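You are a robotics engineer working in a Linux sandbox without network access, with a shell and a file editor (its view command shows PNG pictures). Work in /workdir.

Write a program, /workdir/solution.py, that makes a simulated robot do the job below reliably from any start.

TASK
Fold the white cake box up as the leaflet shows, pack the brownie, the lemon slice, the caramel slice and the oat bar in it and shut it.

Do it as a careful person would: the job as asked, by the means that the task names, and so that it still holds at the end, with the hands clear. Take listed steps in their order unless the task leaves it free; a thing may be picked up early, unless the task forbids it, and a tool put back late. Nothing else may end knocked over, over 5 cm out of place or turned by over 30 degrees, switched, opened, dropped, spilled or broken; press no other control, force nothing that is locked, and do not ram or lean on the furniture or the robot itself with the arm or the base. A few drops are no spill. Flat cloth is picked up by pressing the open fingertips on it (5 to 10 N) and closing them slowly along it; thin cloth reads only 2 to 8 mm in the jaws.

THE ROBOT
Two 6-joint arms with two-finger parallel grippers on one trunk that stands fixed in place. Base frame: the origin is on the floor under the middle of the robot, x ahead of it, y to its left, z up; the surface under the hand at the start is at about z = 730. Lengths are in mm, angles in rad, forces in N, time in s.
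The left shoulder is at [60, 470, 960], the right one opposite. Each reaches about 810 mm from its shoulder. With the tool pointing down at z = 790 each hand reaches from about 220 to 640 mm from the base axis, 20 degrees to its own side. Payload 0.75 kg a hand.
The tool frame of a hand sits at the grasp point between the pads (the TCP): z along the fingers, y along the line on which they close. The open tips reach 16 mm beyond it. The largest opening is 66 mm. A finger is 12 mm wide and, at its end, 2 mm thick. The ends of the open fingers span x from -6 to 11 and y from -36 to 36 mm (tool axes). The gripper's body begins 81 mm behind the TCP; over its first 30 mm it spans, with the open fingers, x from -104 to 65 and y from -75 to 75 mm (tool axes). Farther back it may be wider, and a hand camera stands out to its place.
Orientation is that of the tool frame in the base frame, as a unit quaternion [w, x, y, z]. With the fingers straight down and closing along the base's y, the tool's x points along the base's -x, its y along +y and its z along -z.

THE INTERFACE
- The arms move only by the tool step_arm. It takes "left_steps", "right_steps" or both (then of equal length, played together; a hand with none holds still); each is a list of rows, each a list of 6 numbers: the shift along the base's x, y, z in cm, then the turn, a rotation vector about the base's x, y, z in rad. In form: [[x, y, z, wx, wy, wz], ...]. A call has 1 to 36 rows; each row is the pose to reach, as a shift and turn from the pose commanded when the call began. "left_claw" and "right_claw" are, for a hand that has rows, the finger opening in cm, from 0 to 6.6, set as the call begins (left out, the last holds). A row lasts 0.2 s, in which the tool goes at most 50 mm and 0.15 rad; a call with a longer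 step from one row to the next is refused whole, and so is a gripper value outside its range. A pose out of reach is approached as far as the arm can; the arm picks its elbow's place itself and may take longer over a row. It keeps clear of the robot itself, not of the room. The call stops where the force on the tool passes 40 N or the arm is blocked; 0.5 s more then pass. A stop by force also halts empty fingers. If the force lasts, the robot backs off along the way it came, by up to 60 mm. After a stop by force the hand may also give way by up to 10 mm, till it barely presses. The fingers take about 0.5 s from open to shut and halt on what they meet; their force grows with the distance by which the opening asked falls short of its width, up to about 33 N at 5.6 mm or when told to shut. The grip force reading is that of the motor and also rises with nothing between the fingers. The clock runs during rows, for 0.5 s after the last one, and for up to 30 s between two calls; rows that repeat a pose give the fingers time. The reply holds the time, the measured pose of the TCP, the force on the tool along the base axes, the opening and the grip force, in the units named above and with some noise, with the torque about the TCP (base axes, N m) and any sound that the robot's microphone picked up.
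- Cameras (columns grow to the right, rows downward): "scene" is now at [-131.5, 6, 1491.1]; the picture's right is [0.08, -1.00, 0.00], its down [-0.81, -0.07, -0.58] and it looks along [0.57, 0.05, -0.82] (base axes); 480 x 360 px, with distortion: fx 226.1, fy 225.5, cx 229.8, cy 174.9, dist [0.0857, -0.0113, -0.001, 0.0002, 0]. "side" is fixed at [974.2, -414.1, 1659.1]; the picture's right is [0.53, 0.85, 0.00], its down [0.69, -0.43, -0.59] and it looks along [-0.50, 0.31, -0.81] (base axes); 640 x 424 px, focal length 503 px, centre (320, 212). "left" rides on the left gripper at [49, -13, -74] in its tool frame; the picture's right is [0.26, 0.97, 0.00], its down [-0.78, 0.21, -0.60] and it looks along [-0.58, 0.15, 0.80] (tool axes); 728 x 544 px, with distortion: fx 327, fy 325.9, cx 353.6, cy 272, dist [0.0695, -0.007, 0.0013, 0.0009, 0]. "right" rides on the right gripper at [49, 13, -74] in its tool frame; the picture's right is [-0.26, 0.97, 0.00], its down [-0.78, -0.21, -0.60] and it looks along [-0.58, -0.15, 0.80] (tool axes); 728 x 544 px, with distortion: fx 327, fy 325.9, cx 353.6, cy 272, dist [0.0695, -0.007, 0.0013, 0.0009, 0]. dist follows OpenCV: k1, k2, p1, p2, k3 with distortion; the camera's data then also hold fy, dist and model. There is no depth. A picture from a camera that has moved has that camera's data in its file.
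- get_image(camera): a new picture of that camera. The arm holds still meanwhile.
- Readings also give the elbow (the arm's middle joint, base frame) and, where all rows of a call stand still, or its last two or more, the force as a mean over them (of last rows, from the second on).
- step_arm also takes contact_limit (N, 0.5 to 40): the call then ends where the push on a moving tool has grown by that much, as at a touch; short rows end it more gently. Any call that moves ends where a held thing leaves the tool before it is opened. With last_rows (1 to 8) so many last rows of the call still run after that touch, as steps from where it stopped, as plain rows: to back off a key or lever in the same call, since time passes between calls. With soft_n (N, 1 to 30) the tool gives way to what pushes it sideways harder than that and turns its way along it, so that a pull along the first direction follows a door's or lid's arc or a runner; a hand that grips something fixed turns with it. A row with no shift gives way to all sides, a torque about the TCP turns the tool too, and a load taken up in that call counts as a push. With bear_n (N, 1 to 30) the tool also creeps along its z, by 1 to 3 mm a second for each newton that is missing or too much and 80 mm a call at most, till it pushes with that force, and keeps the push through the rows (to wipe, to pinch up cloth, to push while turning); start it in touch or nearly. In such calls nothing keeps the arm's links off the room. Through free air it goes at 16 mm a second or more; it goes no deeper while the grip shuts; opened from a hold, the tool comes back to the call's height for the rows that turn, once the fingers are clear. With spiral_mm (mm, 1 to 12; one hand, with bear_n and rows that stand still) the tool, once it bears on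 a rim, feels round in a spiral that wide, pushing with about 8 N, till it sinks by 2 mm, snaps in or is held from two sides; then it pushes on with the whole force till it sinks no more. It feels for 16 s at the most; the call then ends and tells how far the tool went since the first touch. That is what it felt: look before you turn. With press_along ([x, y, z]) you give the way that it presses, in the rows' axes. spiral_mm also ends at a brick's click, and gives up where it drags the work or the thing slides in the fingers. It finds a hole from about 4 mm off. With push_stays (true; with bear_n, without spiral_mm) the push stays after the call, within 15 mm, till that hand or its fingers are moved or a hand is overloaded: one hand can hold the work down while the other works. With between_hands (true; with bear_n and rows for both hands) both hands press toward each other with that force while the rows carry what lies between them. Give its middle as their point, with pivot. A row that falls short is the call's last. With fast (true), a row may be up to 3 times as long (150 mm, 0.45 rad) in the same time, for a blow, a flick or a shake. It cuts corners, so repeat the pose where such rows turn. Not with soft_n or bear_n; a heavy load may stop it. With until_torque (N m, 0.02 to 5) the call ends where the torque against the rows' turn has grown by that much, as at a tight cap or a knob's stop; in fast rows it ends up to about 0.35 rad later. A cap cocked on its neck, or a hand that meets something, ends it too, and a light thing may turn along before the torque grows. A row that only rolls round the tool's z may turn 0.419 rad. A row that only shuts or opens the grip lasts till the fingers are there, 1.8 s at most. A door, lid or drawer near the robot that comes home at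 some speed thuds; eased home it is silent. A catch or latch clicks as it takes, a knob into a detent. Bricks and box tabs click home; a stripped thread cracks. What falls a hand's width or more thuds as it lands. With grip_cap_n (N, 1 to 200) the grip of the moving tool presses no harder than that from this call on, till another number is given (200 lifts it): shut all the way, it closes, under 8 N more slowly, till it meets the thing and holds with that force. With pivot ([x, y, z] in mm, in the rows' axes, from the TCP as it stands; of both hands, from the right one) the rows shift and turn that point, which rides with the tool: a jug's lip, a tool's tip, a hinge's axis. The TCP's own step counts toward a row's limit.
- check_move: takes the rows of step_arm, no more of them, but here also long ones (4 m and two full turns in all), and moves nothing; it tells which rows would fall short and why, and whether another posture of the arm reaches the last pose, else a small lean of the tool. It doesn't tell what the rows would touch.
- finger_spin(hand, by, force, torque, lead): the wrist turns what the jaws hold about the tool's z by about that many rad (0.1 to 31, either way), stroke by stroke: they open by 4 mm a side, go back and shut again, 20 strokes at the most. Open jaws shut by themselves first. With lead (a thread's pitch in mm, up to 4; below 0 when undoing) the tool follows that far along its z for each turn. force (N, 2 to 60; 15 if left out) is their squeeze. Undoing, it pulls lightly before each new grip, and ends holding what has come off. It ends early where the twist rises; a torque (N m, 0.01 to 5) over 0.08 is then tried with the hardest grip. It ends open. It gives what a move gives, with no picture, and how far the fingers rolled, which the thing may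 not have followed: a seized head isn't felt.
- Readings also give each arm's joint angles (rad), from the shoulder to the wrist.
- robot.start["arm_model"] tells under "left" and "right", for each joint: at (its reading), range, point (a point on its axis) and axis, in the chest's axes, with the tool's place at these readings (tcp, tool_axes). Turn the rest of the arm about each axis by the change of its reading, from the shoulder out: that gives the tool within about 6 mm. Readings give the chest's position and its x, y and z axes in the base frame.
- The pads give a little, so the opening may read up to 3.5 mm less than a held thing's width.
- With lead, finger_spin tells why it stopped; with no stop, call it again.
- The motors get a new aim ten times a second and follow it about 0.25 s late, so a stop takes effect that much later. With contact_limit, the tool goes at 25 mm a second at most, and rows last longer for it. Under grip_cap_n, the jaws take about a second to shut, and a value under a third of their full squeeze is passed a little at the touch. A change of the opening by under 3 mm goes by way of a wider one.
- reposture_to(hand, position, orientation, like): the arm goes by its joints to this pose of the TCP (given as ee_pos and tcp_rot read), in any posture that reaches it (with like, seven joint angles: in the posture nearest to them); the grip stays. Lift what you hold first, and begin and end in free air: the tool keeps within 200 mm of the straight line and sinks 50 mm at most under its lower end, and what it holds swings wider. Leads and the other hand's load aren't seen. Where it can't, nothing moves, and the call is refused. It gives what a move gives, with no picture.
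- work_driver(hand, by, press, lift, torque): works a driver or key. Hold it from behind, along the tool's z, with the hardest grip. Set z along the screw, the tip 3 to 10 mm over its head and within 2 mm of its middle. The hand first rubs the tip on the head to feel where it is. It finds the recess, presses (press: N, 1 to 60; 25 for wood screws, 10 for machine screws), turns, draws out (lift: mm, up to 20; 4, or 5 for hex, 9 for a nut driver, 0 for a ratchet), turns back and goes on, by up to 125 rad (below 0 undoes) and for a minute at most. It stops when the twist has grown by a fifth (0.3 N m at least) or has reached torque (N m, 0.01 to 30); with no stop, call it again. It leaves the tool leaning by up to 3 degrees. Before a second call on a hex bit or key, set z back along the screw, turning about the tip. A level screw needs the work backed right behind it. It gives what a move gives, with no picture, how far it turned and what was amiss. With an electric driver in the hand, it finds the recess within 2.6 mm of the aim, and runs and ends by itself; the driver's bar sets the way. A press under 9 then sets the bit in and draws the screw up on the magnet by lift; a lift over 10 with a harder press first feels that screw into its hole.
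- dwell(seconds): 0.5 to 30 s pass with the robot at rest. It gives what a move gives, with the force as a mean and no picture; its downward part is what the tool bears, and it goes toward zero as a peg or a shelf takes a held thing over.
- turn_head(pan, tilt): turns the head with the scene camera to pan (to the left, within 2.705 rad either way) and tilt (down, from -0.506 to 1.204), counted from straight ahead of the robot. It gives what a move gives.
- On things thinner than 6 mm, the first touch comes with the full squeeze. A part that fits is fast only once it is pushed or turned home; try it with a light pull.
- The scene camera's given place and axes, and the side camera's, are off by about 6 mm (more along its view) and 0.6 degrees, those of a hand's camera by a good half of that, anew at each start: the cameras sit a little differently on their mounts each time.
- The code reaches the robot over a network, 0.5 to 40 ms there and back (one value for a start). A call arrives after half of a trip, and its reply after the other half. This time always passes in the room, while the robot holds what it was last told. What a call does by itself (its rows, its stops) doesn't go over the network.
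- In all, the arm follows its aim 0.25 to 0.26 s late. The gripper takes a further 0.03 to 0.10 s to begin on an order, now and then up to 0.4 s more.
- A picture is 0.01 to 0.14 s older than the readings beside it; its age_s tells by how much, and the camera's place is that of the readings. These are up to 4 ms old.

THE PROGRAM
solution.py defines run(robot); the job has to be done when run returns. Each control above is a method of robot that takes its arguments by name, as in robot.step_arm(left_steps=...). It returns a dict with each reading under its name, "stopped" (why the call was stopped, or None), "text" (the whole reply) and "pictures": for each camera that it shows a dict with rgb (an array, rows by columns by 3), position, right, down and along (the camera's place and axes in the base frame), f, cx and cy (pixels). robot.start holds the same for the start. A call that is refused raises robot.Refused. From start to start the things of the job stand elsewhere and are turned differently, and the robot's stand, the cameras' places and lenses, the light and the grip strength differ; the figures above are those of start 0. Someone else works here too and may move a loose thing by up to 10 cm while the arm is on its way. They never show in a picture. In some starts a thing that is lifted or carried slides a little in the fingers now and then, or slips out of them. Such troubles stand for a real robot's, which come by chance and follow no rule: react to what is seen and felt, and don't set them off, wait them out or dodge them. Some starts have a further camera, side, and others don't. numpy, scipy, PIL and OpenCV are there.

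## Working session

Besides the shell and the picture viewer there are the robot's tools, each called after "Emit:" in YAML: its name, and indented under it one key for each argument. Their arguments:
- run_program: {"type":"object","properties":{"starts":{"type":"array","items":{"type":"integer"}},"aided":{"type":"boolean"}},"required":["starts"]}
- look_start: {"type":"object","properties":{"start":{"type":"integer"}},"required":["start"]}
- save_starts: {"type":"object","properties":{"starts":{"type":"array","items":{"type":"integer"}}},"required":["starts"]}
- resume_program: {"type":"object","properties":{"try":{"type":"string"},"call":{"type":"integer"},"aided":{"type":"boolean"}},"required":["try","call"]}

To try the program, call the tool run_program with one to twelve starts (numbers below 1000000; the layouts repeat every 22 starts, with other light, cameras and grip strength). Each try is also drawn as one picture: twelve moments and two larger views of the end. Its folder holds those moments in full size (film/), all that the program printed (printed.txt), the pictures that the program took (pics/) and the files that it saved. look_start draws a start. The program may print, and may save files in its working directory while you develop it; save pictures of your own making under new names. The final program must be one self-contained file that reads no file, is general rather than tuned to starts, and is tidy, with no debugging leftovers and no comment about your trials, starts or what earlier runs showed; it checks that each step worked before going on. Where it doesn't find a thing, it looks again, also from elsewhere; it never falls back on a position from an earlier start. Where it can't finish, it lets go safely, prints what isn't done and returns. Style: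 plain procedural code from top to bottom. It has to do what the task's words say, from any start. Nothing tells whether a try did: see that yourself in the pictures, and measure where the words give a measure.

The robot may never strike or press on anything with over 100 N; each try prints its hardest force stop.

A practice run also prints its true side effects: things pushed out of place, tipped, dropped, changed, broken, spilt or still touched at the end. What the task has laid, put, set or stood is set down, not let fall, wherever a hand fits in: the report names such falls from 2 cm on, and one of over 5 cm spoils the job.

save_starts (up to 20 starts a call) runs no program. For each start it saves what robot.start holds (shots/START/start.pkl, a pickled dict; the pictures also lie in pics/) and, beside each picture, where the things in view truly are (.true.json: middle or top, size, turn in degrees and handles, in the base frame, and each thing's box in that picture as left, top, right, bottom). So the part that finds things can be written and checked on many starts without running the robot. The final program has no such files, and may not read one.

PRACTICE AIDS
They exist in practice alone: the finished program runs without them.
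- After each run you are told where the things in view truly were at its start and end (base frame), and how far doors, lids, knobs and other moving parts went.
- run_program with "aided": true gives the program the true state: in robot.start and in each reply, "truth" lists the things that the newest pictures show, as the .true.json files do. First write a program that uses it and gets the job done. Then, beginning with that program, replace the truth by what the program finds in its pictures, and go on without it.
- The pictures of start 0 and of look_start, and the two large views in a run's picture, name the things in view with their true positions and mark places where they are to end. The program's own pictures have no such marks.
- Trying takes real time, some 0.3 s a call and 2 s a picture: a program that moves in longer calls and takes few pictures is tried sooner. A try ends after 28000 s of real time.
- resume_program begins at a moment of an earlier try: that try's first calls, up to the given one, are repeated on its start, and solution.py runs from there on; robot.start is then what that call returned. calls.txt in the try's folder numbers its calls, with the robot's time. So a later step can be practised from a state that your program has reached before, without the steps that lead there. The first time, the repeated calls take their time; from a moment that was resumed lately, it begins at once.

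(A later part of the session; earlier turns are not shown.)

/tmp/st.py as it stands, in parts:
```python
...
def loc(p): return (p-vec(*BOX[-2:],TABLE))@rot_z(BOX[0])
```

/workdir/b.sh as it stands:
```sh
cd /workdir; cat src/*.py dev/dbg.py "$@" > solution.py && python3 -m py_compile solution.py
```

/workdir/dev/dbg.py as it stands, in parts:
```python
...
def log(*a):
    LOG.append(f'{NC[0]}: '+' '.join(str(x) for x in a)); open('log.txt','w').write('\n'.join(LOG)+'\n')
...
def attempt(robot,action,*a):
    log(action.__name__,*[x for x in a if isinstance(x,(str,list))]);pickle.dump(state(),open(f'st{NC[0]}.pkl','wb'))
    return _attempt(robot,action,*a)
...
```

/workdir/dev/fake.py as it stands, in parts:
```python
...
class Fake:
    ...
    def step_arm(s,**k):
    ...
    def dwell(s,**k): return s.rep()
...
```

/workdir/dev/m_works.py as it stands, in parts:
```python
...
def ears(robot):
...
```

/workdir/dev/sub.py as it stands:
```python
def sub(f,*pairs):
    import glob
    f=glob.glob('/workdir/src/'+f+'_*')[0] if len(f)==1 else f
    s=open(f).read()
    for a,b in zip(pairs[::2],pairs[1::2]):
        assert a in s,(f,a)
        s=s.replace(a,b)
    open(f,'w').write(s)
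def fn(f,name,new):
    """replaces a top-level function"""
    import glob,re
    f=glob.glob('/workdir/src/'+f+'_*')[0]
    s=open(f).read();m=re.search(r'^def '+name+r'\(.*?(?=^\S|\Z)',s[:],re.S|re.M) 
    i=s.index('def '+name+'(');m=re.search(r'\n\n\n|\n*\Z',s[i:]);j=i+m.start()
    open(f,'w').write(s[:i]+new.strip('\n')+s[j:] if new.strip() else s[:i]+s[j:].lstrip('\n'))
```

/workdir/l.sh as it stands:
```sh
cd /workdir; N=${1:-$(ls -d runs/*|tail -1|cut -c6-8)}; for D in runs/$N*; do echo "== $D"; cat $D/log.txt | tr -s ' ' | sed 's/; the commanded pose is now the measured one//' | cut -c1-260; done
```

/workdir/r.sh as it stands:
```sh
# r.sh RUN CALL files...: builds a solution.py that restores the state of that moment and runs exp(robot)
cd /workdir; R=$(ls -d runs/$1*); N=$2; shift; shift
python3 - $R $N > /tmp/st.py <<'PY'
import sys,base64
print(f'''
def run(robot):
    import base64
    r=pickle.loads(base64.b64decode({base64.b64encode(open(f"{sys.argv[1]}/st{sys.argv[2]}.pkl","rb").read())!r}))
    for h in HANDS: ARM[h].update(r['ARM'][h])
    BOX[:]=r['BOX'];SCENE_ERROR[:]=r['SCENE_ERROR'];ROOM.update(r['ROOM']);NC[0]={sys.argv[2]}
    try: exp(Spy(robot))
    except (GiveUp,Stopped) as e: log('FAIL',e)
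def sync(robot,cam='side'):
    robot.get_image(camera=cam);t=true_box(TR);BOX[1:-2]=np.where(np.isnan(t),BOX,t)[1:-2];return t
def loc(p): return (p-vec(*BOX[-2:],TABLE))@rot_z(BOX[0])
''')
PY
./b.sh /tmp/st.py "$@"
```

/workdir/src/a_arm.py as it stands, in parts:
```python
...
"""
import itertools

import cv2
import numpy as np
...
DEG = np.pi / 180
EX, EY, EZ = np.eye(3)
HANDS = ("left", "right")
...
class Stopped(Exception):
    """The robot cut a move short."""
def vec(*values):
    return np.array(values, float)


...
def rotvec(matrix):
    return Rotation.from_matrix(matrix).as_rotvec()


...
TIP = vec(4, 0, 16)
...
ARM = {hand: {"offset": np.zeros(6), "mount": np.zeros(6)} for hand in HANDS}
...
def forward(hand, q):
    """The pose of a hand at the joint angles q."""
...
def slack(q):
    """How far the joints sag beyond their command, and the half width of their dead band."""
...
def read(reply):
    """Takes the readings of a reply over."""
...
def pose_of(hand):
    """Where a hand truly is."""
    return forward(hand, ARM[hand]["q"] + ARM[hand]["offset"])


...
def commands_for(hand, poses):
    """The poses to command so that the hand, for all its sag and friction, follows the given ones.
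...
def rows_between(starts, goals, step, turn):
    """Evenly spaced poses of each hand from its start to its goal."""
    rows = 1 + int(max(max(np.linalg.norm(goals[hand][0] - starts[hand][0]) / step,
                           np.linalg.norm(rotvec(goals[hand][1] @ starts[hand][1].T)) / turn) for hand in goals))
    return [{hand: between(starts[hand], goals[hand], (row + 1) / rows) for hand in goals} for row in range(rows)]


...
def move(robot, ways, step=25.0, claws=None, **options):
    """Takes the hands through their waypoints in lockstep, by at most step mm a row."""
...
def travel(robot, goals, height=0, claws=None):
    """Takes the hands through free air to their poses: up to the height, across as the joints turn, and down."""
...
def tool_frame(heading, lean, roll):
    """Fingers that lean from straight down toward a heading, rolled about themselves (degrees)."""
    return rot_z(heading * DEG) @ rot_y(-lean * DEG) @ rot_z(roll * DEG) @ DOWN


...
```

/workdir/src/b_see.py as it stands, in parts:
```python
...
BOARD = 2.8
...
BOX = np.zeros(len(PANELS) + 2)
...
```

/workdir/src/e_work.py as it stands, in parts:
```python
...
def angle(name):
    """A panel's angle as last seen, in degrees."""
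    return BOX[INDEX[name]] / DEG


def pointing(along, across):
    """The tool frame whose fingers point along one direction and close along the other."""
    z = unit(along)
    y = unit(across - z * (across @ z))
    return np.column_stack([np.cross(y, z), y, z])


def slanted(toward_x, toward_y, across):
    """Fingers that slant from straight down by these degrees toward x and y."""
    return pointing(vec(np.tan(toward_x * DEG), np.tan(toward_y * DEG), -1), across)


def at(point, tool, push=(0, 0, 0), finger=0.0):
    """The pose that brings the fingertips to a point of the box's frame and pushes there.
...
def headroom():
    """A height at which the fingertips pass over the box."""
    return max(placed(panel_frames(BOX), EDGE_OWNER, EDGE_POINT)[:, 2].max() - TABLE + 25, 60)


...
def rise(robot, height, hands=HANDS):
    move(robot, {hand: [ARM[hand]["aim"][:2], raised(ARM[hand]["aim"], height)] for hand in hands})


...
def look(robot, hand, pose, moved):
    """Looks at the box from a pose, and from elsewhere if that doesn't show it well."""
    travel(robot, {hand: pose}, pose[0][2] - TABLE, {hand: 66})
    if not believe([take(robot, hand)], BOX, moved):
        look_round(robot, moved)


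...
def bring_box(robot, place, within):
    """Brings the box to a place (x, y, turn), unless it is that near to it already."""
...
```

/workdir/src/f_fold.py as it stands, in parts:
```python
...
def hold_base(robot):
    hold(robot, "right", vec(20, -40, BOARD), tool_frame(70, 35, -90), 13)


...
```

```bash
cd /workdir; ls runs/077_start123/*.pkl runs/074_start123/*.pkl | tr '\n' ' '; cat dev/x3.py; ./l.sh 074 | tail -32
```

```text
runs/074_start123/rec.pkl runs/074_start123/st102.pkl runs/074_start123/st109.pkl runs/074_start123/st116.pkl runs/074_start123/st128.pkl runs/074_start123/st140.pkl runs/074_start123/st147.pkl runs/074_start123/st159.pkl runs/074_start123/st171.pkl runs/074_start123/st180.pkl runs/074_start123/st189.pkl runs/074_start123/st199.pkl runs/074_start123/st206.pkl runs/074_start123/st65.pkl runs/074_start123/st67.pkl runs/074_start123/st76.pkl runs/074_start123/st84.pkl runs/074_start123/st93.pkl runs/077_start123/rec.pkl runs/077_start123/st230.pkl runs/077_start123/st237.pkl def exp(robot):
    moved = {"front": (0, 100), "top": (-5, 100), "inner": (-5, 100)}
    hold_base(robot)
    WATCH[0]='th F T I x y'
    sync(robot)
    swing_front(robot,0,92);sync(robot)
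    sweep(robot,'left','inner',-15,-12,135,5,(0,-2,-4))
    sync(robot);swing_front(robot,32,92)
    WATCH[0]=''
    travel(robot, {"right": at((60, -150, 100), slanted(0, 25, EY))}, 100)
    look(robot, "left", at((-60, 120, 135), slanted(0, -12, EY)), moved)
    bring_box(robot,vec(380,-50,0),15)
    WATCH[0]='th F T I Sn Sf Efn Eff x y'
    attempt(robot,lock_front)
116: see I=3 Sn=88 Efn=-14 Ebn=-14 Sf=87 Eff=-10 Ebf=-11 x=401 y=-153 | err 
116: push_ear near right
128: see I=3 Sn=88 Efn=-9 Ebn=86 Sf=87 Eff=-10 Ebf=-10 x=405 y=-149 | err 
128: push_ear near left
140: see I=3 Efn=87 Ebn=86 Sf=87 Eff=-11 Ebf=-10 x=410 y=-153 | err 
140: carry_box
147: see th=4 I=3 Sn=88 Efn=87 Ebn=86 Sf=87 Eff=-10 Ebf=-11 x=353 y=-147 | err 
147: push_ear far right
159: see th=3 I=3 Sn=88 Efn=88 Ebn=86 Sf=87 Eff=-8 Ebf=86 x=353 y=-147 | err 
159: push_ear far left
171: see th=4 I=3 Sn=88 Efn=88 Ebn=86 Sf=87 Eff=86 Ebf=85 x=354 y=-146 | err 
171: prise
180: see th=4 T=4 I=5 Sn=88 Efn=86 Ebn=86 Sf=88 Eff=85 Ebf=85 x=356 y=-152 | err T+5 I-4
180: prise
189: see th=6 F=-2 T=8 I=6 Sn=88 Efn=86 Ebn=86 Sf=88 Eff=85 Ebf=85 x=359 y=-159 | err T+8 I-8
189: swing_front
199: see th=6 F=40 I=15 Sn=87 Efn=86 Ebn=87 Sf=86 Eff=85 Ebf=85 x=358 y=-161 | err 
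199: carry_box
206: see F=39 T=2 I=17 Sn=87 Efn=87 Ebn=86 Sf=88 Eff=86 Ebf=85 x=380 y=-49 | err 
206: lock_front
208: th0 F39 I16 Sn87 Efn86 Sf88 Eff85 x380 y-49 r:w0
210: th0 F39 I16 Sn87 Efn86 Sf88 Eff85 x381 y-48 r:w0
212: th0 F39 T1 I16 Sn87 Sf88 Eff85 x381 y-48 l:w50
214: th0 F90 T46 I37 Sn87 Efn91 Sf86 Eff92 x381 y-48 l:w50
216: th0 F87 T91 I36 Sn89 Efn89 Sf89 Eff89 x381 y-48 l:w51
218: th0 F90 T97 I60 Sn90 Efn90 Sf90 Eff90 x381 y-47 l:w16
220: th0 F90 T97 I60 Sn90 Efn90 Sf90 Eff90 x380 y-48 r:w0
222: th0 F90 T97 I60 Sn90 Efn90 Sf90 Eff90 x380 y-48 r:w0
224: th0 F90 T97 I60 Sn90 Efn90 Sf90 Eff90 x380 y-48 l:w16
226: th0 F90 T97 I39 Sn90 Efn90 Sf90 Eff90 x380 y-48 l:w50
228: th-2 F52 T56 I34 Sn89 Efn86 Sf88 Eff86 x378 y-45 l:w50 r:w0
228: FAIL end
```

```bash
cd /workdir && cat > /tmp/e.py <<'EOF'
import sys;sys.path.insert(0,'dev')
from sub import *
fn('f','swing_front','''
def crease_front(robot):
    """Takes the end of the front wall in the left hand, creases it upright and then lifts the wall by it."""
    def pose(wall, slope, push=0, back=0, way=0):
        ray, along, off = (vec(0, np.cos(a * DEG), np.sin(a * DEG)) for a in (wall, slope, way))
        return at(vec(-40, 86.6, BOARD / 2) + 58 * ray + 22 * along + back * off, pointing(-along, EY), push * EZ)

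    lies = angle("front") + angle("top") + angle("inner")
    start = max(angle("front"), 5), np.clip(lies, 50, 92)
    hold_base(robot)
    travel(robot, {"left": pose(*start, 0, 35, lies)}, 70, {"left": 60})
    move(robot, {"left": [pose(*start)]}, 6)
    move(robot, {"left": [pose(*start)] * 5}, claws={"left": 0}, grip_cap_n=200)
    for first, last in (((*start, -5), (0, 92, -5)), ((0, 92, 4), (48, 92, 4))):
        move(robot, {"left": [pose(*stage) for stage in np.linspace(first, last, 12)]})
        robot.dwell(seconds=10)
    move(robot, {"left": [pose(27, 78)]}, 4)
    move(robot, {"left": [pose(27, 78)] * 3 + [pose(27, 78, 0, 55, 80)]}, 10, {"left": 66})
''')
fn('f','roll_front','''
def roll_front(robot):
    """Stands the front wall up with one left finger; then the other strokes its end down over the ears."""
    def pose(y, z, slant, sideways=0, opening=66, force=0):
        return at((-56, y, z), slanted(sideways, -slant, EY), -force * EZ, opening / 2)

    start = angle("front") * DEG
    y, z = 97 + 58 * np.cos(start), max(58 * np.sin(start) - 9, 3)
    overhang = max(52 * np.cos(start + (angle("top") + angle("inner")) * DEG), 0)
    travel(robot, {"left": pose(y + overhang, z + 30, 47)}, headroom(), {"left": 66})
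    move(robot, {"left": [pose(y, z, 47), pose(y - 18, z, 47)] + [
        pose(88 + 48 * np.cos(fold), 48 * np.sin(fold), 45) for fold in np.linspace(np.arctan2(z, y - 106), np.pi / 2, 10)]}, 8)
    move(robot, {"left": [pose(88, 48, 45, 0, 19)] * 2}, claws={"left": 19})
    move(robot, {"left": [pose(88, 44, 25, 15, 19, 3), pose(88, 38, 3, 20, 19, 6)]}, 3)
    move(robot, {"left": [pose(88, 16, 3, 20, 19, 6)]}, 3)
''')
EOF
python3 /tmp/e.py
cat > dev/x3.py <<'EOF'
def lk(robot):
    def press(height, force=0):
        return at((76, 83, height), tool_frame(95, 36, -90), -force * EZ)
    def pinch(z,f=0): return at((-56, 83.2, z), slanted(20, 0, EY),-f*EZ)
    def st(): log('      ',loc(pose_of('left')[0]),ARM['left']['force'],loc(pose_of('right')[0]),ARM['right']['force'])
    hold_base(robot);roll_front(robot);st()
    move(robot, {"left": [pinch(16,6)] * 4}, claws={"left": 0}, grip_cap_n=200);st()
    travel(robot, {"right": press(66)}, 80, {"right": 0})
    move(robot, {"right": [press(56, force) for force in (0, 10, 10, 18, 18)]}, 3);st()
    move(robot, {"right": [press(56, force) for force in (25,25)]}, 3);st()
    move(robot, {"left": [pinch(16,6)] * 6}, claws={"left": 0}, grip_cap_n=8);st()
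    move(robot, {"left": [pinch(16)] * 3}, claws={"left": 30}, grip_cap_n=200)
    rise(robot,100,['right'])
def exp(robot):
    moved = {"front": (0, 100), "inner": (-5, 100)}
    BOX[1:4]=vec(0,0,14)*DEG
    WATCH[0]='th F T I x y'
    crease_front(robot)
    WATCH[0]=''
    travel(robot, {"right": at((60, -150, 100), slanted(0, 25, EY))}, 100)
    look(robot, "left", at((-60, 120, 135), slanted(0, -12, EY)), moved)
    bring_box(robot,vec(380,-50,0),15)
    WATCH[0]='F T I x y'
    attempt(robot,lk)
EOF
./r.sh 074 189 dev/x3.py
```

```text
(no output)
```

Emit:
resume_program:
  try: "074_start123"
  call: 189
  aided: true

```text
start 123: the program ran to its end; ended at 611 s after 58 calls; force stops 0; side effects: bake box roll is still touched; bake box inner is still touched; picture: runs/079_start123/film.png
truly, at the start (base frame, mm): white cake box middle [426.0, -54.0, 731.0], turned -171.0 degrees; brownie middle [276.0, 260.0, 746.0], turned -93.0 degrees; white cake box inside top [426.0, -56.0, 733.0], turned -171.0 degrees; lemon slice middle [348.0, 259.0, 744.0], turned -98.0 degrees; caramel slice middle [420.0, 253.0, 745.0], turned -100.0 degrees; oat bar middle [491.0, 239.0, 745.0], turned -94.0 degrees; small steel tray middle [383.0, 252.0, 735.0], turned -96.0 degrees; chimney biscuit middle [468.0, 478.0, 766.0], turned -90.0 degrees; white cake box right front ear middle [282.0, 36.0, 731.0], turned to -0.0 degrees (shut 90.0, open 0.0); white cake box right side middle [300.0, -75.0, 731.0], turned to 0.0 degrees (shut 90.0, open 0.0); forked tree biscuit middle [516.0, 478.0, 776.0], turned -90.0 degrees; white cake box inner wall middle [398.0, 113.0, 731.0], turned to -0.0 degrees (shut 90.0, open 0.0); white cake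 box front wall middle [407.0, 57.0, 731.0], turned to -0.0 degrees (shut 90.0, open 0.0); forked tree biscuit middle [564.0, 478.0, 776.0], turned -90.0 degrees; white cake box wall top middle [402.0, 85.0, 731.0], turned to -0.0 degrees (shut 90.0, open 0.0); white cake box right back ear middle [319.0, -185.0, 731.0], turned to 0.0 degrees (shut 90.0, open 0.0)
truly, at the end (base frame, mm): white cake box middle [379.0, -46.0, 734.0], turned 179.0 degrees; brownie middle [276.0, 260.0, 746.0], turned -93.0 degrees; white cake box inside top [379.0, -48.0, 735.0], turned 179.0 degrees; lemon slice middle [348.0, 259.0, 744.0], turned -98.0 degrees; caramel slice middle [420.0, 253.0, 745.0], turned -100.0 degrees; oat bar middle [491.0, 239.0, 745.0], turned -94.0 degrees; white cake box right front ear middle [309.0, 39.0, 762.0], turned to 88.2 degrees (shut 90.0, open 0.0); white cake box front wall middle [382.0, 49.0, 759.0], turned to 69.8 degrees (shut 90.0, open 0.0); white cake box inner wall middle [382.0, 34.0, 786.0], turned to 111.4 degrees (shut 90.0, open 0.0); white cake box wall top middle [382.0, 58.0, 787.0], turned to 7.3 degrees (shut 90.0, open 0.0); white cake box left front ear middle [454.0, 36.0, 761.0], turned to 88.1 degrees (shut 90.0, open 0.0); white cake box right side middle [278.0, -44.0, 760.0], turned to 89.2 degrees (shut 90.0, open 0.0); white cake box left side middle [481.0, -49.0, 759.0], turned to 89.1 degrees (shut 90.0, open 0.0); white cake box right back ear middle [304.0, -130.0, 759.0], turned to 85.8 degrees (shut 90.0, open 0.0); white cake box left back ear middle [451.0, -134.0, 758.0], turned to 85.3 degrees (shut 90.0, open 0.0); white cake box back wall middle [376.0, -158.0, 732.0], turned to 1.0 degrees (shut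 90.0, open 0.0)
truly, parts that move: white cake box right front ear turns from 90 (shut) to 0 (open) degrees: -0 at the start, -0 to 91.5 on the way, 88.2 at the end; white cake box right side turns from 90 (shut) to 0 (open) degrees: 0 at the start, 0 to 90.3 on the way, 89.2 at the end; white cake box inner wall turns from 90 (shut) to 0 (open) degrees: -0 at the start, -0 to 112.6 on the way, 111.4 at the end; white cake box front wall turns from 90 (shut) to 0 (open) degrees: -0 at the start, -0.4 to 83.5 on the way, 69.8 at the end; white cake box wall top turns from 90 (shut) to 0 (open) degrees: -0 at the start, -8.7 to 10.1 on the way, 7.3 at the end; white cake box right back ear turns from 90 (shut) to 0 (open) degrees: 0 at the start, 0 to 86.1 on the way, 85.8 at the end; white cake box left front ear turns from 90 (shut) to 0 (open) degrees: 84.4 at the start, 84.4 to 91.6 on the way, 88.1 at the end; white cake box left side turns from 90 (shut) to 0 (open) degrees: 87.7 at the start, 86.3 to 90.3 on the way, 89.1 at the end
```

```bash
cd /workdir && ./l.sh
```

```text
== runs/079_start123
191: th6 F-0 x361 y-158 r:w0
193: th6 F0 x361 y-157 r:w0
195: th6 F0 T-0 I14 x361 y-157 l:w60
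197: th6 F0 T0 I14 x361 y-157 l:w61
199: th6 F5 T10 I32 x362 y-158 l:w2
201: th6 F-0 T10 I80 x362 y-158 l:w2
204: th7 F46 T2 I43 x363 y-157 l:w2
207: th7 F29 T2 I46 x363 y-157 l:w2
209: th7 F25 T1 I46 x363 y-157 l:w65
212: see th=7 F=43 T=2 I=17 Sn=87 Efn=85 Ebn=88 Sf=88 Eff=85 Ebf=84 x=360 y=-159 | err F+18 I-29
212: carry_box
219: see F=25 I=44 Sn=87 Efn=86 Ebn=86 Sf=87 Eff=86 Ebf=85 x=380 y=-50 | err 
219: lk
221: F24 I46 x380 y-49 r:w0
223: F24 I46 x380 y-49 r:w0
225: F24 T1 I46 x381 y-48 l:w65
227: F84 T1 I46 x381 y-48 l:w66
229: F79 T-9 I60 x381 y-48 l:w57
231: F67 T7 I111 x381 y-48 l:w50
233: F68 T7 I112 x381 y-48 l:w49
233: [-47.6 81.5 33.8] [-5.6 12.9 32.1] [ 21. -40. 3.] [-3. -4.2 17.6]
235: F69 T7 I112 x381 y-48 l:w49
235: [-47.5 80.6 33.7] [-5. 12.7 26.4] [ 21. -39.9 3. ] [-4.2 -4.6 18.3]
237: F69 T7 I112 x381 y-49 r:w0
239: F69 T7 I112 x381 y-49 r:w0
239: [-47.3 80.2 33.6] [-4.6 11.1 24.5] [75.7 83. 53.1] [-7.4 -6. 21.4]
241: F69 T7 I112 x381 y-49 r:w0
241: [-47.4 80. 33.7] [-4. 11.2 25.4] [75.6 81.8 53. ] [ 8.4 11.1 18.8]
243: F70 T7 I113 x379 y-46 l:w45
243: [-56.7 84.3 12.4] [ 3.6 -3.6 5.3] [74.9 80.7 52.9] [ 5.2 7.6 19.6]
245: F70 T7 I113 x378 y-46 l:w45
247: F70 T7 I111 x379 y-46 r:w0
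```

```bash
cd /workdir && cat > /tmp/e.py <<'EOF'
import sys;sys.path.insert(0,'dev')
from sub import *
sub('f','''    move(robot, {"left": [pose(88, 48, 45, 0, 19)] * 2}, claws={"left": 19})
    move(robot, {"left": [pose(88, 44''','''    move(robot, {"left": [pose(88, 48, slant) for slant in (50, 55, 60, 65, 70)]})
    move(robot, {"left": [pose(88, 48, 70, 0, 19)] * 2}, claws={"left": 19})
    move(robot, {"left": [pose(88, 48, 45, 0, 19)]})
    move(robot, {"left": [pose(88, 44''')
EOF
python3 /tmp/e.py
sed -i '/^def exp/,$d' dev/x3.py; cat > dev/x4.py <<'EOF'
def exp(robot):
    WATCH[0]='F T I x y'
    attempt(robot,lk)
EOF
./r.sh 079 219 dev/x3.py dev/x4.py; cat dev/tr3.py
```

```text
from u import *
from kin import *
from scipy.optimize import least_squares
np.set_printoptions(precision=3,suppress=True,linewidth=200)
L=pickle.load(open(sorted(glob.glob('runs/*/log.pkl'))[-1],'rb'))
w=lambda a:(a+np.pi)%(2*np.pi)-np.pi
def feat(q):
    F=ry(q[1]+q[2]);W=F@rz(q[3]);t=(W@ry(q[4]))[:,2];m=np.cross(t,[0,0,-1])
    return [np.sin(q[1]+AU),F[0,2],t[0],m@F[:,2],m@W[:,1]]
Dt={}
for h in HANDS:
    Dt[h]=(np.array([ik(h,np.array(r[h+'_ee_pos']),quat(r[h+'_tcp_rot']))[0] for Q,r,n,hold in L]),[np.array([feat(x) for x in Q[h]]) for Q,*_ in L])
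def pred(z,h):
    q,G=Dt[h];out=[];z=z*D
    for i in range(1,len(L)):
        x=q[i-1].copy()
        for c,g in zip(L[i][0][h],G[i]):
            s=np.array([0,z[6]*g[0]+z[7]*g[1]+z[8]*g[2],z[9]*g[1]+z[10]*g[2],z[11]*g[3],z[12]*g[4]+z[13],0])
            e=w(c+s-x);f=z[:6]+[0,z[14]/D*s[1],0,0,0,0];x=x+e-np.clip(e,-f,f)
        out.append(x)
    return np.c_[[fk(h,a)[0]-fk(h,b)[0] for a,b in zip(out,q[1:])],w(np.array(out)-q[1:])/D*3]
z0=np.array([.23,.7,.5,.13,.14,.38,.9,.6,.1,.4,.07,.5,.3,0,0])
z=least_squares(lambda z:np.r_[pred(z,'left').ravel(),pred(z,'right').ravel(),(z-z0)*2],z0).x
print(z,pred(z,'left').std(0),pred(z,'right').std(0),pred(z,'left').mean(0),pred(z,'right').mean(0))
```

Emit:
resume_program:
  try: "079_start123"
  call: 219
  aided: true

```text
start 123: the program ran to its end; ended at 613 s after 32 calls; force stops 0; side effects: bake box front is still touched; bake box inner is still touched; picture: runs/080_start123/film.png
truly, at the start (base frame, mm): white cake box middle [426.0, -54.0, 731.0], turned -171.0 degrees; brownie middle [276.0, 260.0, 746.0], turned -93.0 degrees; white cake box inside top [426.0, -56.0, 733.0], turned -171.0 degrees; lemon slice middle [348.0, 259.0, 744.0], turned -98.0 degrees; caramel slice middle [420.0, 253.0, 745.0], turned -100.0 degrees; oat bar middle [491.0, 239.0, 745.0], turned -94.0 degrees; small steel tray middle [383.0, 252.0, 735.0], turned -96.0 degrees; chimney biscuit middle [468.0, 478.0, 766.0], turned -90.0 degrees; white cake box right front ear middle [282.0, 36.0, 731.0], turned to -0.0 degrees (shut 90.0, open 0.0); white cake box right side middle [300.0, -75.0, 731.0], turned to 0.0 degrees (shut 90.0, open 0.0); forked tree biscuit middle [516.0, 478.0, 776.0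], turned -90.0 degrees; white cake box inner wall middle [398.0, 113.0, 731.0], turned to -0.0 degrees (shut 90.0, open 0.0); white cake box front wall middle [407.0, 57.0, 731.0], turned to -0.0 degrees (shut 90.0, open 0.0); forked tree biscuit middle [564.0, 478.0, 776.0], turned -90.0 degrees; white cake box wall top middle [402.0, 85.0, 731.0], turned to -0.0 degrees (shut 90.0, open 0.0); white cake box right back ear middle [319.0, -185.0, 731.0], turned to 0.0 degrees (shut 90.0, open 0.0)
truly, at the end (base frame, mm): white cake box middle [376.0, -46.0, 731.0], turned 177.0 degrees; brownie middle [276.0, 260.0, 746.0], turned -93.0 degrees; white cake box inside top [376.0, -47.0, 733.0], turned 177.0 degrees; lemon slice middle [348.0, 259.0, 744.0], turned -98.0 degrees; caramel slice middle [420.0, 253.0, 745.0], turned -100.0 degrees; oat bar middle [491.0, 239.0, 745.0], turned -94.0 degrees; white cake box right front ear middle [308.0, 42.0, 758.0], turned to 89.5 degrees (shut 90.0, open 0.0); white cake box inner wall middle [380.0, 26.0, 764.0], turned to 108.2 degrees (shut 90.0, open 0.0); white cake box front wall middle [381.0, 41.0, 757.0], turned to 88.6 degrees (shut 90.0, open 0.0); white cake box wall top middle [381.0, 39.0, 785.0], turned to 47.9 degrees (shut 90.0, open 0.0); white cake box left front ear middle [454.0, 33.0, 758.0], turned to 89.5 degrees (shut 90.0, open 0.0); white cake box right side middle [273.0, -40.0, 757.0], turned to 88.0 degrees (shut 90.0, open 0.0); white cake box left side middle [478.0, -52.0, 757.0], turned to 87.9 degrees (shut 90.0, open 0.0); white cake box right back ear middle [297.0, -126.0, 758.0], turned to 85.9 degrees (shut 90.0, open 0.0); white cake box left back ear middle [444.0, -136.0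, 758.0], turned to 85.3 degrees (shut 90.0, open 0.0); white cake box back wall middle [369.0, -158.0, 731.0], turned to 0.0 degrees (shut 90.0, open 0.0)
truly, parts that move: white cake box right front ear turns from 90 (shut) to 0 (open) degrees: -0 at the start, -0 to 90.1 on the way, 89.5 at the end; white cake box right side turns from 90 (shut) to 0 (open) degrees: 0 at the start, 0 to 88.3 on the way, 88 at the end; white cake box inner wall turns from 90 (shut) to 0 (open) degrees: -0 at the start, -0 to 130.4 on the way, 108.2 at the end; white cake box front wall turns from 90 (shut) to 0 (open) degrees: -0 at the start, -0.4 to 90.6 on the way, 88.6 at the end; white cake box wall top turns from 90 (shut) to 0 (open) degrees: -0 at the start, -0.4 to 60.1 on the way, 47.9 at the end; white cake box right back ear turns from 90 (shut) to 0 (open) degrees: 0 at the start, 0 to 86.1 on the way, 85.9 at the end; white cake box left front ear turns from 90 (shut) to 0 (open) degrees: 84.4 at the start, 84.4 to 90.1 on the way, 89.5 at the end; white cake box left side turns from 90 (shut) to 0 (open) degrees: 87.7 at the start, 86.2 to 89.1 on the way, 87.9 at the end
```

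```bash
cd /workdir && ./l.sh
```

```text
== runs/080_start123
219: lk
221: F24 I46 x380 y-49 r:w0
223: F24 I46 x381 y-49 r:w0
225: F24 T1 I46 x381 y-49 l:w66
227: F84 T1 I46 x381 y-48 l:w66
229: F84 T1 I46 x381 y-48 l:w66
231: F88 T1 I46 x381 y-49 l:w19
233: F90 T6 I59 x381 y-49 l:w19
235: F90 T11 I130 x381 y-49 l:w20
237: F90 T28 I128 x381 y-49 l:w21
237: [-53.3 77.7 24.5] [ 0. 5.5 17.2] [ 21. -39.2 3.4] [-4.7 -4.5 17.5]
239: F91 T54 I123 x381 y-49 l:w9
239: [-53.4 83. 18.2] [-1.8 7.3 9.9] [ 21. -39.1 3.4] [-5.8 -4.7 18.7]
241: F90 T59 I120 x381 y-49 r:w0
243: F90 T60 I120 x381 y-49 r:w0
243: [-53.6 83.2 17.5] [ 0.4 1. 10.8] [76.7 86. 54.7] [-6.1 -1.8 20.4]
245: F90 T60 I119 x380 y-51 r:w0
245: [-54.1 82.1 17.4] [0.9 1. 7.9] [76.1 83.3 54.9] [12.4 15.3 17.2]
247: F90 T60 I119 x379 y-51 l:w8
247: [-54.1 82. 17.4] [ 4. -6.4 5.7] [75.9 83. 54.9] [10.8 13.7 17.6]
249: F91 T56 I111 x379 y-51 l:w31
251: F89 T48 I108 x376 y-46 r:w0
```

```bash
cd /workdir && sed -n '/^def swing_front/,/^def fold_front/p' runs/074_start123/solution.py
```

```text
def swing_front(robot):
    """Slips a left fingertip under the lifted end of the front wall and swings the wall up."""
    def pose(y, z, slant):
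        return at((0, y, z), slanted(0, -slant, EY), finger=33)

    hold_base(robot)
    travel(robot, {"left": pose(204, 10, 30)}, 70, {"left": 66})
    move(robot, {"left": [pose(202, 2, 30), pose(186, 2, 30)]}, 4)
    arc = [(np.interp(fold, (0, 30, 70), (99, 90, 85)), fold * DEG) for fold in range(5, 91, 5)]
    move(robot, {"left": [pose(86.6 + r * np.cos(a), r * np.sin(a), np.interp(a, (0, 0.5, 1.2), (30, 45, 35)))
                          for r, a in arc]}, 10)
    robot.dwell(seconds=2)
    move(robot, {"left": [pose(110, 100, 35), pose(140, 125, 35), pose(220, 110, 35)]}, 15)


def roll_front(robot):
    """Stands the front wall up with the left hand and rolls its end over the ears, down into the box."""
    def pose(front, top, inner, slant, sideways):
        ways = np.cumsum(vec(front, top, inner, -90)) * DEG
        y, z = vec(86.6, BOARD / 2) + vec(51.2, 6.7, 32, 3) @ np.c_[np.cos(ways), np.sin(ways)]
        return at((-56, y, z), slanted(sideways, -slant, EY), finger=-25)

    hold_base(robot)
    travel(robot, {"left": at((-56, 200, 55), slanted(0, -35, EY), finger=-25)}, headroom() + 30, {"left": 50})
    start = min(angle("front"), 45)
    move(robot, {"left": [at((-56, 200, 90 * np.sin(start * DEG)), slanted(0, -35, EY), finger=-25)] + [
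        pose(*stage) for stage in ((start, 0, 0, 35, 0), (55, 3, 3, 35, 0), (70, 8, 8, 35, 0), (76, 15, 10, 35, 3),
                                   (78, 30, 10, 32, 7), (78, 45, 10, 29, 10), (78, 60, 10, 26, 13),
                                   (78, 75, 10, 23, 17), (80, 88, 10, 20, 19))]}, 8)
    move(robot, {"left": [pose(*stage, 20) for stage in ((90, 82, 10, 18), (91, 89, 15, 15), (91, 89, 30, 10),
                                                         (91, 89, 45, 6), (91, 89, 55, 3))]}, 4)


def lock_front(robot):
    """Pinches the doubled front wall with the left hand and presses its tabs home with the right."""
    def press(height, force=0):
        return at((76, 82, height), tool_frame(95, 36, -90), -force * EZ)

    pinch = at((-56, 83.2, 28), slanted(20, 0, EY))
    if angle("top") + angle("inner") < 120:
        roll_front(robot)
    else:
        travel(robot, {"left": pinch}, headroom(), {"left": 66})
    move(robot, {"left": [pinch] * 4}, claws={"left": 0}, grip_cap_n=200)
    travel(robot, {"right": press(62)}, 80, {"right": 0})
    move(robot, {"right": [press(56, force) for force in (0, 10, 10, 18, 18, 25, 25)]}, 3)
    move(robot, {"left": [pinch] * 6}, claws={"left": 0}, grip_cap_n=8)
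    move(robot, {"left": [pinch] * 3}, claws={"left": 50}, grip_cap_n=200)
    rise(robot, 100)


def fold_front(robot, first_place, second_place):
```

```bash
cd /workdir && cat > dev/x3.py <<'EOF'
def roll_front(robot):
    def pose(front, top, inner, slant, sideways):
        ways = np.cumsum(vec(front, top, inner, -90)) * DEG
        y, z = vec(86.6, BOARD / 2) + vec(51.2, 6.7, 32, 3) @ np.c_[np.cos(ways), np.sin(ways)]
        return at((-56, y, z), slanted(sideways, -slant, EY), finger=-23)
    travel(robot, {"left": at((-56, 200, 55), slanted(0, -35, EY), finger=-23)}, headroom() + 30, {"left": 46})
    start = min(angle("front"), 45)
    move(robot, {"left": [at((-56, 200, 90 * np.sin(start * DEG)), slanted(0, -35, EY), finger=-23)] + [
        pose(*stage) for stage in ((start, 0, 0, 35, 0), (55, 3, 3, 35, 0), (70, 8, 8, 35, 0), (76, 15, 10, 35, 3),
                                   (78, 30, 10, 32, 7), (78, 45, 10, 29, 10), (78, 60, 10, 26, 13),
                                   (78, 75, 10, 23, 17), (80, 88, 10, 20, 19))]}, 8)
    for z in (36,26,16,7):
        move(robot, {"left": [at((-56,88,z),slanted(20,-10,EY),finger=23)]}, 4)
def lk(robot):
    def press(height, force=0):
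        return at((76, 83, height), tool_frame(95, 36, -90), -force * EZ)
    def pinch(z,f=0): return at((-56, 83.2, z), slanted(20, 0, EY),-f*EZ)
    def st(): log('      ',loc(pose_of('left')[0]),ARM['left']['force'],loc(pose_of('right')[0]),ARM['right']['force'])
    hold_base(robot);roll_front(robot);st()
    for w in (36,28,21,15):
        move(robot, {"left": [at((-56,88,7),slanted(20,-(w-9)/4,EY),finger=w/2)]}, 6,{'left':w},grip_cap_n=200);st()
    move(robot, {"left": [pinch(8)] * 4}, claws={"left": 0}, grip_cap_n=200);st()
    travel(robot, {"right": press(66)}, 80, {"right": 0})
    move(robot, {"right": [press(56, force) for force in (0, 10, 10, 18, 18)]}, 3);st()
    move(robot, {"left": [pinch(8)] * 6}, claws={"left": 0}, grip_cap_n=8);st()
    move(robot, {"left": [pinch(8)] * 3}, claws={"left": 30}, grip_cap_n=200)
    rise(robot,100,['right'])
EOF
./r.sh 074 206 dev/x3.py dev/x4.py
```

```text
(no output)
```

Emit:
resume_program:
  try: "074_start123"
  call: 206
  aided: true

```text
start 123: the program ran to its end; ended at 585 s after 24 calls; force stops 0; side effects: bake box front is still touched; bake box inner is still touched; picture: runs/081_start123/film.png
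truly, at the start (base frame, mm): white cake box middle [426.0, -54.0, 731.0], turned -171.0 degrees; brownie middle [276.0, 260.0, 746.0], turned -93.0 degrees; white cake box inside top [426.0, -56.0, 733.0], turned -171.0 degrees; lemon slice middle [348.0, 259.0, 744.0], turned -98.0 degrees; caramel slice middle [420.0, 253.0, 745.0], turned -100.0 degrees; oat bar middle [491.0, 239.0, 745.0], turned -94.0 degrees; small steel tray middle [383.0, 252.0, 735.0], turned -96.0 degrees; chimney biscuit middle [468.0, 478.0, 766.0], turned -90.0 degrees; white cake box right front ear middle [282.0, 36.0, 731.0], turned to -0.0 degrees (shut 90.0, open 0.0); white cake box right side middle [300.0, -75.0, 731.0], turned to 0.0 degrees (shut 90.0, open 0.0); forked tree biscuit middle [516.0, 478.0, 776.0], turned -90.0 degrees; white cake box inner wall middle [398.0, 113.0, 731.0], turned to -0.0 degrees (shut 90.0, open 0.0); white cake box front wall middle [407.0, 57.0, 731.0], turned to -0.0 degrees (shut 90.0, open 0.0); forked tree biscuit middle [564.0, 478.0, 776.0], turned -90.0 degrees; white cake box wall top middle [402.0, 85.0, 731.0], turned to -0.0 degrees (shut 90.0, open 0.0); white cake box right back ear middle [319.0, -185.0, 731.0], turned to 0.0 degrees (shut 90.0, open 0.0)
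truly, at the end (base frame, mm): white cake box middle [364.0, -38.0, 829.0], turned 178.0 degrees; brownie middle [276.0, 260.0, 746.0], turned -93.0 degrees; lemon slice middle [348.0, 259.0, 744.0], turned -98.0 degrees; caramel slice middle [420.0, 253.0, 745.0], turned -100.0 degrees; oat bar middle [491.0, 239.0, 745.0], turned -94.0 degrees; white cake box right front ear middle [297.0, 48.0, 860.0], turned to 89.3 degrees (shut 90.0, open 0.0); white cake box left back ear middle [436.0, -126.0, 850.0], turned to 85.3 degrees (shut 90.0, open 0.0); white cake box back wall middle [360.0, -150.0, 829.0], turned to -2.5 degrees (shut 90.0, open 0.0); white cake box inner wall middle [369.0, 26.0, 867.0], turned to 49.4 degrees (shut 90.0, open 0.0); white cake box front wall middle [369.0, 51.0, 854.0], turned to 85.0 degrees (shut 90.0, open 0.0); white cake box wall top middle [371.0, 49.0, 880.0], turned to 79.6 degrees (shut 90.0, open 0.0); white cake box right side middle [265.0, -35.0, 862.0], turned to 89.9 degrees (shut 90.0, open 0.0); white cake box left side middle [467.0, -42.0, 847.0], turned to 89.8 degrees (shut 90.0, open 0.0); white cake box right back ear middle [290.0, -121.0, 861.0], turned to 85.9 degrees (shut 90.0, open 0.0); white cake box left front ear middle [441.0, 43.0, 849.0], turned to 89.3 degrees (shut 90.0, open 0.0); white cake box lid middle [356.0, -257.0, 823.0], turned to -1.3 degrees (shut 90.0, open 0.0)
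truly, parts that move: white cake box right front ear turns from 90 (shut) to 0 (open) degrees: -0 at the start, -0 to 93.1 on the way, 89.3 at the end; white cake box right side turns from 90 (shut) to 0 (open) degrees: 0 at the start, 0 to 90 on the way, 89.9 at the end; white cake box inner wall turns from 90 (shut) to 0 (open) degrees: -0 at the start, -0 to 51.4 on the way, 49.4 at the end; white cake box front wall turns from 90 (shut) to 0 (open) degrees: -0 at the start, -0.4 to 90.6 on the way, 85 at the end; white cake box wall top turns from 90 (shut) to 0 (open) degrees: -0 at the start, -0.4 to 96.4 on the way, 79.6 at the end; white cake box right back ear turns from 90 (shut) to 0 (open) degrees: 0 at the start, 0 to 86.1 on the way, 85.9 at the end; white cake box left front ear turns from 90 (shut) to 0 (open) degrees: 84.4 at the start, 84.4 to 94.1 on the way, 89.3 at the end; white cake box left side turns from 90 (shut) to 0 (open) degrees: 87.7 at the start, 86.3 to 90 on the way, 89.8 at the end
```

```bash
cd /workdir && ./l.sh
```

```text
== runs/081_start123
206: lk
208: F39 I16 x380 y-49 r:w0
210: F39 T1 I16 x380 y-48 r:w0
212: F39 T1 I16 x380 y-48 l:w46
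214: F90 T44 I37 x380 y-48 l:w46
216: F91 T68 I35 x381 y-48 l:w46
218: F91 T81 I35 x381 y-48 l:w46
220: F90 T94 I34 x381 y-48 l:w46
222: F88 T96 I40 x381 y-48 l:w46
222: [-55.8 65.4 11.8] [0.3 3.5 2.9] [ 21.5 -37.9 3.1] [-5.3 -6. 20.1]
223: STOP stopped in row 1 (left hand): the held thing left the tool
224: F88 T96 I51 x381 y-48 l:w36
226: F85 T81 I48 x380 y-42 l:w48 r:w10
228: F85 T80 I49 x365 y-37 l:w48 r:w10
```

```bash
cd /workdir && python3 - <<'EOF'
import sys;sys.path.insert(0,'dev')
from sub import *
sub('dev/x3.py','''        move(robot, {"left": [at((-56,88,7),slanted(20,-(w-9)/4,EY),finger=w/2)]}, 6,{'left':w},grip_cap_n=200);st()
''','''        p=at((-56,88,7),slanted(20,-(w-9)/4,EY),finger=w/2)
        move(robot, {"left": [p]}, 6)
        move(robot, {"left": [p]}, 6,{'left':w},grip_cap_n=200);st()
''','''    move(robot, {"left": [pinch(8)] * 4}, claws={"left": 0}, grip_cap_n=200);st()''','''    move(robot, {"left": [pinch(8)]})
    move(robot, {"left": [pinch(8)] * 4}, claws={"left": 0}, grip_cap_n=200);st()''')
EOF
./r.sh 074 206 dev/x3.py dev/x4.py
```

```text
(no output)
```

Emit:
resume_program:
  try: "074_start123"
  call: 206
  aided: true

```text
start 123: the program ran to its end; ended at 581 s after 22 calls; force stops 0; side effects: none; picture: runs/082_start123/film.png
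truly, at the start (base frame, mm): white cake box middle [426.0, -54.0, 731.0], turned -171.0 degrees; brownie middle [276.0, 260.0, 746.0], turned -93.0 degrees; white cake box inside top [426.0, -56.0, 733.0], turned -171.0 degrees; lemon slice middle [348.0, 259.0, 744.0], turned -98.0 degrees; caramel slice middle [420.0, 253.0, 745.0], turned -100.0 degrees; oat bar middle [491.0, 239.0, 745.0], turned -94.0 degrees; small steel tray middle [383.0, 252.0, 735.0], turned -96.0 degrees; chimney biscuit middle [468.0, 478.0, 766.0], turned -90.0 degrees; white cake box right front ear middle [282.0, 36.0, 731.0], turned to -0.0 degrees (shut 90.0, open 0.0); white cake box right side middle [300.0, -75.0, 731.0], turned to 0.0 degrees (shut 90.0, open 0.0); forked tree biscuit middle [516.0, 478.0, 776.0], turned -90.0 degrees; white cake box inner wall middle [398.0, 113.0, 731.0], turned to -0.0 degrees (shut 90.0, open 0.0); white cake box front wall middle [407.0, 57.0, 731.0], turned to -0.0 degrees (shut 90.0, open 0.0); forked tree biscuit middle [564.0, 478.0, 776.0], turned -90.0 degrees; white cake box wall top middle [402.0, 85.0, 731.0], turned to -0.0 degrees (shut 90.0, open 0.0); white cake box right back ear middle [319.0, -185.0, 731.0], turned to 0.0 degrees (shut 90.0, open 0.0)
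truly, at the end (base frame, mm): white cake box middle [375.0, -64.0, 732.0], turned -177.0 degrees; brownie middle [276.0, 260.0, 746.0], turned -93.0 degrees; white cake box inside top [375.0, -65.0, 733.0], turned -177.0 degrees; lemon slice middle [348.0, 259.0, 744.0], turned -98.0 degrees; caramel slice middle [420.0, 253.0, 745.0], turned -100.0 degrees; oat bar middle [491.0, 239.0, 745.0], turned -94.0 degrees; white cake box inner wall middle [370.0, 42.0, 800.0], turned to 17.2 degrees (shut 90.0, open 0.0); white cake box right front ear middle [298.0, 18.0, 758.0], turned to 86.2 degrees (shut 90.0, open 0.0); white cake box wall top middle [369.0, 55.0, 774.0], turned to 49.9 degrees (shut 90.0, open 0.0); white cake box left back ear middle [453.0, -146.0, 758.0], turned to 85.3 degrees (shut 90.0, open 0.0); white cake box front wall middle [370.0, 39.0, 751.0], turned to 50.6 degrees (shut 90.0, open 0.0); white cake box left side middle [477.0, -59.0, 757.0], turned to 87.8 degrees (shut 90.0, open 0.0); white cake box back wall middle [380.0, -176.0, 732.0], turned to -0.0 degrees (shut 90.0, open 0.0); white cake box right back ear middle [305.0, -152.0, 758.0], turned to 85.9 degrees (shut 90.0, open 0.0); white cake box right side middle [273.0, -68.0, 757.0], turned to 88.7 degrees (shut 90.0, open 0.0); white cake box left front ear middle [444.0, 25.0, 758.0], turned to 85.4 degrees (shut 90.0, open 0.0)
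truly, parts that move: white cake box right front ear turns from 90 (shut) to 0 (open) degrees: -0 at the start, -0 to 93.2 on the way, 86.2 at the end; white cake box right side turns from 90 (shut) to 0 (open) degrees: 0 at the start, 0 to 90.1 on the way, 88.7 at the end; white cake box inner wall turns from 90 (shut) to 0 (open) degrees: -0 at the start, -0 to 36.5 on the way, 17.2 at the end; white cake box front wall turns from 90 (shut) to 0 (open) degrees: -0 at the start, -0 to 90.6 on the way, 50.6 at the end; white cake box wall top turns from 90 (shut) to 0 (open) degrees: -0 at the start, -0 to 96.2 on the way, 49.9 at the end; white cake box right back ear turns from 90 (shut) to 0 (open) degrees: 0 at the start, 0 to 86 on the way, 85.9 at the end; white cake box left back ear turns from 90 (shut) to 0 (open) degrees: 85.4 at the start, 85.3 to 85.4 on the way, 85.3 at the end; white cake box back wall turns from 90 (shut) to 0 (open) degrees: -0 at the start, -0 to 0.4 on the way, -0 at the end
```

```bash
cd /workdir && ./l.sh
```

```text
== runs/082_start123
206: lk
208: F39 I16 x380 y-49 r:w0
210: F39 I16 x380 y-49 r:w0
212: F39 T1 I16 x380 y-48 l:w46
214: F90 T45 I36 x380 y-48 l:w46
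216: F91 T69 I34 x380 y-48 l:w46
218: F91 T79 I35 x380 y-48 l:w47
220: F90 T96 I33 x380 y-48 l:w47
221: STOP stopped in row 1 (left hand): the held thing left the tool
222: F89 T96 I35 x381 y-48 l:w47
224: F70 T50 I17 x381 y-49 l:w57 r:w10
226: F51 T50 I17 x375 y-64 l:w57 r:w10
```

```bash
cd /workdir && cat > /tmp/e.py <<'EOF'
import sys;sys.path.insert(0,'dev')
from sub import *
fn('a','play','''
def halted(hands):
    """Notes that a stop has put the hands' commands about where they stood."""
    for hand in hands:
        ARM[hand]["command"] = forward(hand, ARM[hand]["q"] - 0.6 * slack(ARM[hand]["q"])[0])
        ARM[hand]["aim"] = pose_of(hand)
        ARM[hand]["unsure"] = True


def play(robot, paths, claws=None, **options):
    """Takes the hands through their poses, one pose a row; claws are openings in mm.

    The move goes on if something slips from the fingers, as card does when it is stroked.
    """
    goals = [dict(zip(paths, poses)) for poses in zip(*(commands_for(hand, paths[hand]) for hand in paths))]
    openings = {hand + "_claw": claws[hand] / 10 for hand in paths if hand in (claws or {})}
    while goals:
        rows = [{hand: ARM[hand]["command"] for hand in paths}]
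        for goal in goals:
            rows += rows_between(rows[-1], goal, 45, 0.14)
        rows, goals, steps = rows[1:37], rows[37:], {}
        for hand in paths:
            point, tool = ARM[hand]["command"]
            steps[hand + "_steps"] = [np.r_[(p - r @ TIP - point + tool @ TIP) / 10, rotvec(r @ tool.T)].tolist()
                                      for p, r, _ in (row[hand] for row in rows)]
        reply = robot.step_arm(**steps, **openings, **options)
        read(reply)
        openings, stop = {}, reply["stopped"] or ""
        for hand in paths:
            ARM[hand]["command"], ARM[hand]["aim"] = rows[-1][hand][:2], paths[hand][-1]
        if "left the tool" in stop:
            halted(paths)
            goals = rows[int(re.search(r"\\d+", stop).group()) - 1:] + goals
        elif stop or "out of reach" in reply["text"]:
            halted(HANDS)
            raise Stopped(stop or "out of reach")
''')
sub('a','import itertools\n','import itertools\nimport re\n')
sub('dev/x3.py','''        move(robot, {"left": [p]}, 6)
''','')
EOF
python3 /tmp/e.py; ./r.sh 074 206 dev/x3.py dev/x4.py
```

```text
(no output)
```

Emit:
resume_program:
  try: "074_start123"
  call: 206
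  aided: true

```text
start 123: the program ran to its end; ended at 593 s after 40 calls; force stops 0; side effects: bake box front is still touched; bake box inner is still touched; picture: runs/083_start123/film.png
truly, at the start (base frame, mm): white cake box middle [426.0, -54.0, 731.0], turned -171.0 degrees; brownie middle [276.0, 260.0, 746.0], turned -93.0 degrees; white cake box inside top [426.0, -56.0, 733.0], turned -171.0 degrees; lemon slice middle [348.0, 259.0, 744.0], turned -98.0 degrees; caramel slice middle [420.0, 253.0, 745.0], turned -100.0 degrees; oat bar middle [491.0, 239.0, 745.0], turned -94.0 degrees; small steel tray middle [383.0, 252.0, 735.0], turned -96.0 degrees; chimney biscuit middle [468.0, 478.0, 766.0], turned -90.0 degrees; white cake box right front ear middle [282.0, 36.0, 731.0], turned to -0.0 degrees (shut 90.0, open 0.0); white cake box right side middle [300.0, -75.0, 731.0], turned to 0.0 degrees (shut 90.0, open 0.0); forked tree biscuit middle [516.0, 478.0, 776.0], turned -90.0 degrees; white cake box inner wall middle [398.0, 113.0, 731.0], turned to -0.0 degrees (shut 90.0, open 0.0); white cake box front wall middle [407.0, 57.0, 731.0], turned to -0.0 degrees (shut 90.0, open 0.0); forked tree biscuit middle [564.0, 478.0, 776.0], turned -90.0 degrees; white cake box wall top middle [402.0, 85.0, 731.0], turned to -0.0 degrees (shut 90.0, open 0.0); white cake box right back ear middle [319.0, -185.0, 731.0], turned to 0.0 degrees (shut 90.0, open 0.0)
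truly, at the end (base frame, mm): white cake box middle [378.0, -40.0, 731.0], turned -180.0 degrees; brownie middle [276.0, 260.0, 746.0], turned -93.0 degrees; white cake box inside top [378.0, -41.0, 733.0], turned -180.0 degrees; lemon slice middle [348.0, 259.0, 744.0], turned -98.0 degrees; caramel slice middle [420.0, 253.0, 745.0], turned -100.0 degrees; oat bar middle [491.0, 239.0, 745.0], turned -94.0 degrees; white cake box right front ear middle [306.0, 43.0, 757.0], turned to 89.5 degrees (shut 90.0, open 0.0); white cake box inner wall middle [378.0, 30.0, 760.0], turned to 64.5 degrees (shut 90.0, open 0.0); white cake box front wall middle [378.0, 48.0, 757.0], turned to 88.5 degrees (shut 90.0, open 0.0); white cake box wall top middle [378.0, 45.0, 783.0], turned to 90.6 degrees (shut 90.0, open 0.0); white cake box right side middle [277.0, -40.0, 757.0], turned to 90.0 degrees (shut 90.0, open 0.0); white cake box left front ear middle [450.0, 44.0, 757.0], turned to 89.5 degrees (shut 90.0, open 0.0); white cake box left side middle [480.0, -39.0, 757.0], turned to 89.9 degrees (shut 90.0, open 0.0); white cake box right back ear middle [306.0, -125.0, 757.0], turned to 85.9 degrees (shut 90.0, open 0.0); white cake box left back ear middle [452.0, -125.0, 757.0], turned to 85.3 degrees (shut 90.0, open 0.0); white cake box back wall middle [379.0, -152.0, 731.0], turned to 0.0 degrees (shut 90.0, open 0.0)
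truly, parts that move: white cake box right front ear turns from 90 (shut) to 0 (open) degrees: -0 at the start, -0 to 93.4 on the way, 89.5 at the end; white cake box right side turns from 90 (shut) to 0 (open) degrees: 0 at the start, 0 to 90 on the way, 90 at the end; white cake box inner wall turns from 90 (shut) to 0 (open) degrees: -0 at the start, -0 to 70.2 on the way, 64.5 at the end; white cake box front wall turns from 90 (shut) to 0 (open) degrees: -0 at the start, -0 to 90.6 on the way, 88.5 at the end; white cake box wall top turns from 90 (shut) to 0 (open) degrees: -0 at the start, -0 to 97.2 on the way, 90.6 at the end; white cake box right back ear turns from 90 (shut) to 0 (open) degrees: 0 at the start, 0 to 86 on the way, 85.9 at the end; white cake box left back ear turns from 90 (shut) to 0 (open) degrees: 85.4 at the start, 85.3 to 85.4 on the way, 85.3 at the end; white cake box back wall turns from 90 (shut) to 0 (open) degrees: -0 at the start, -0 to 0.7 on the way, 0 at the end
```

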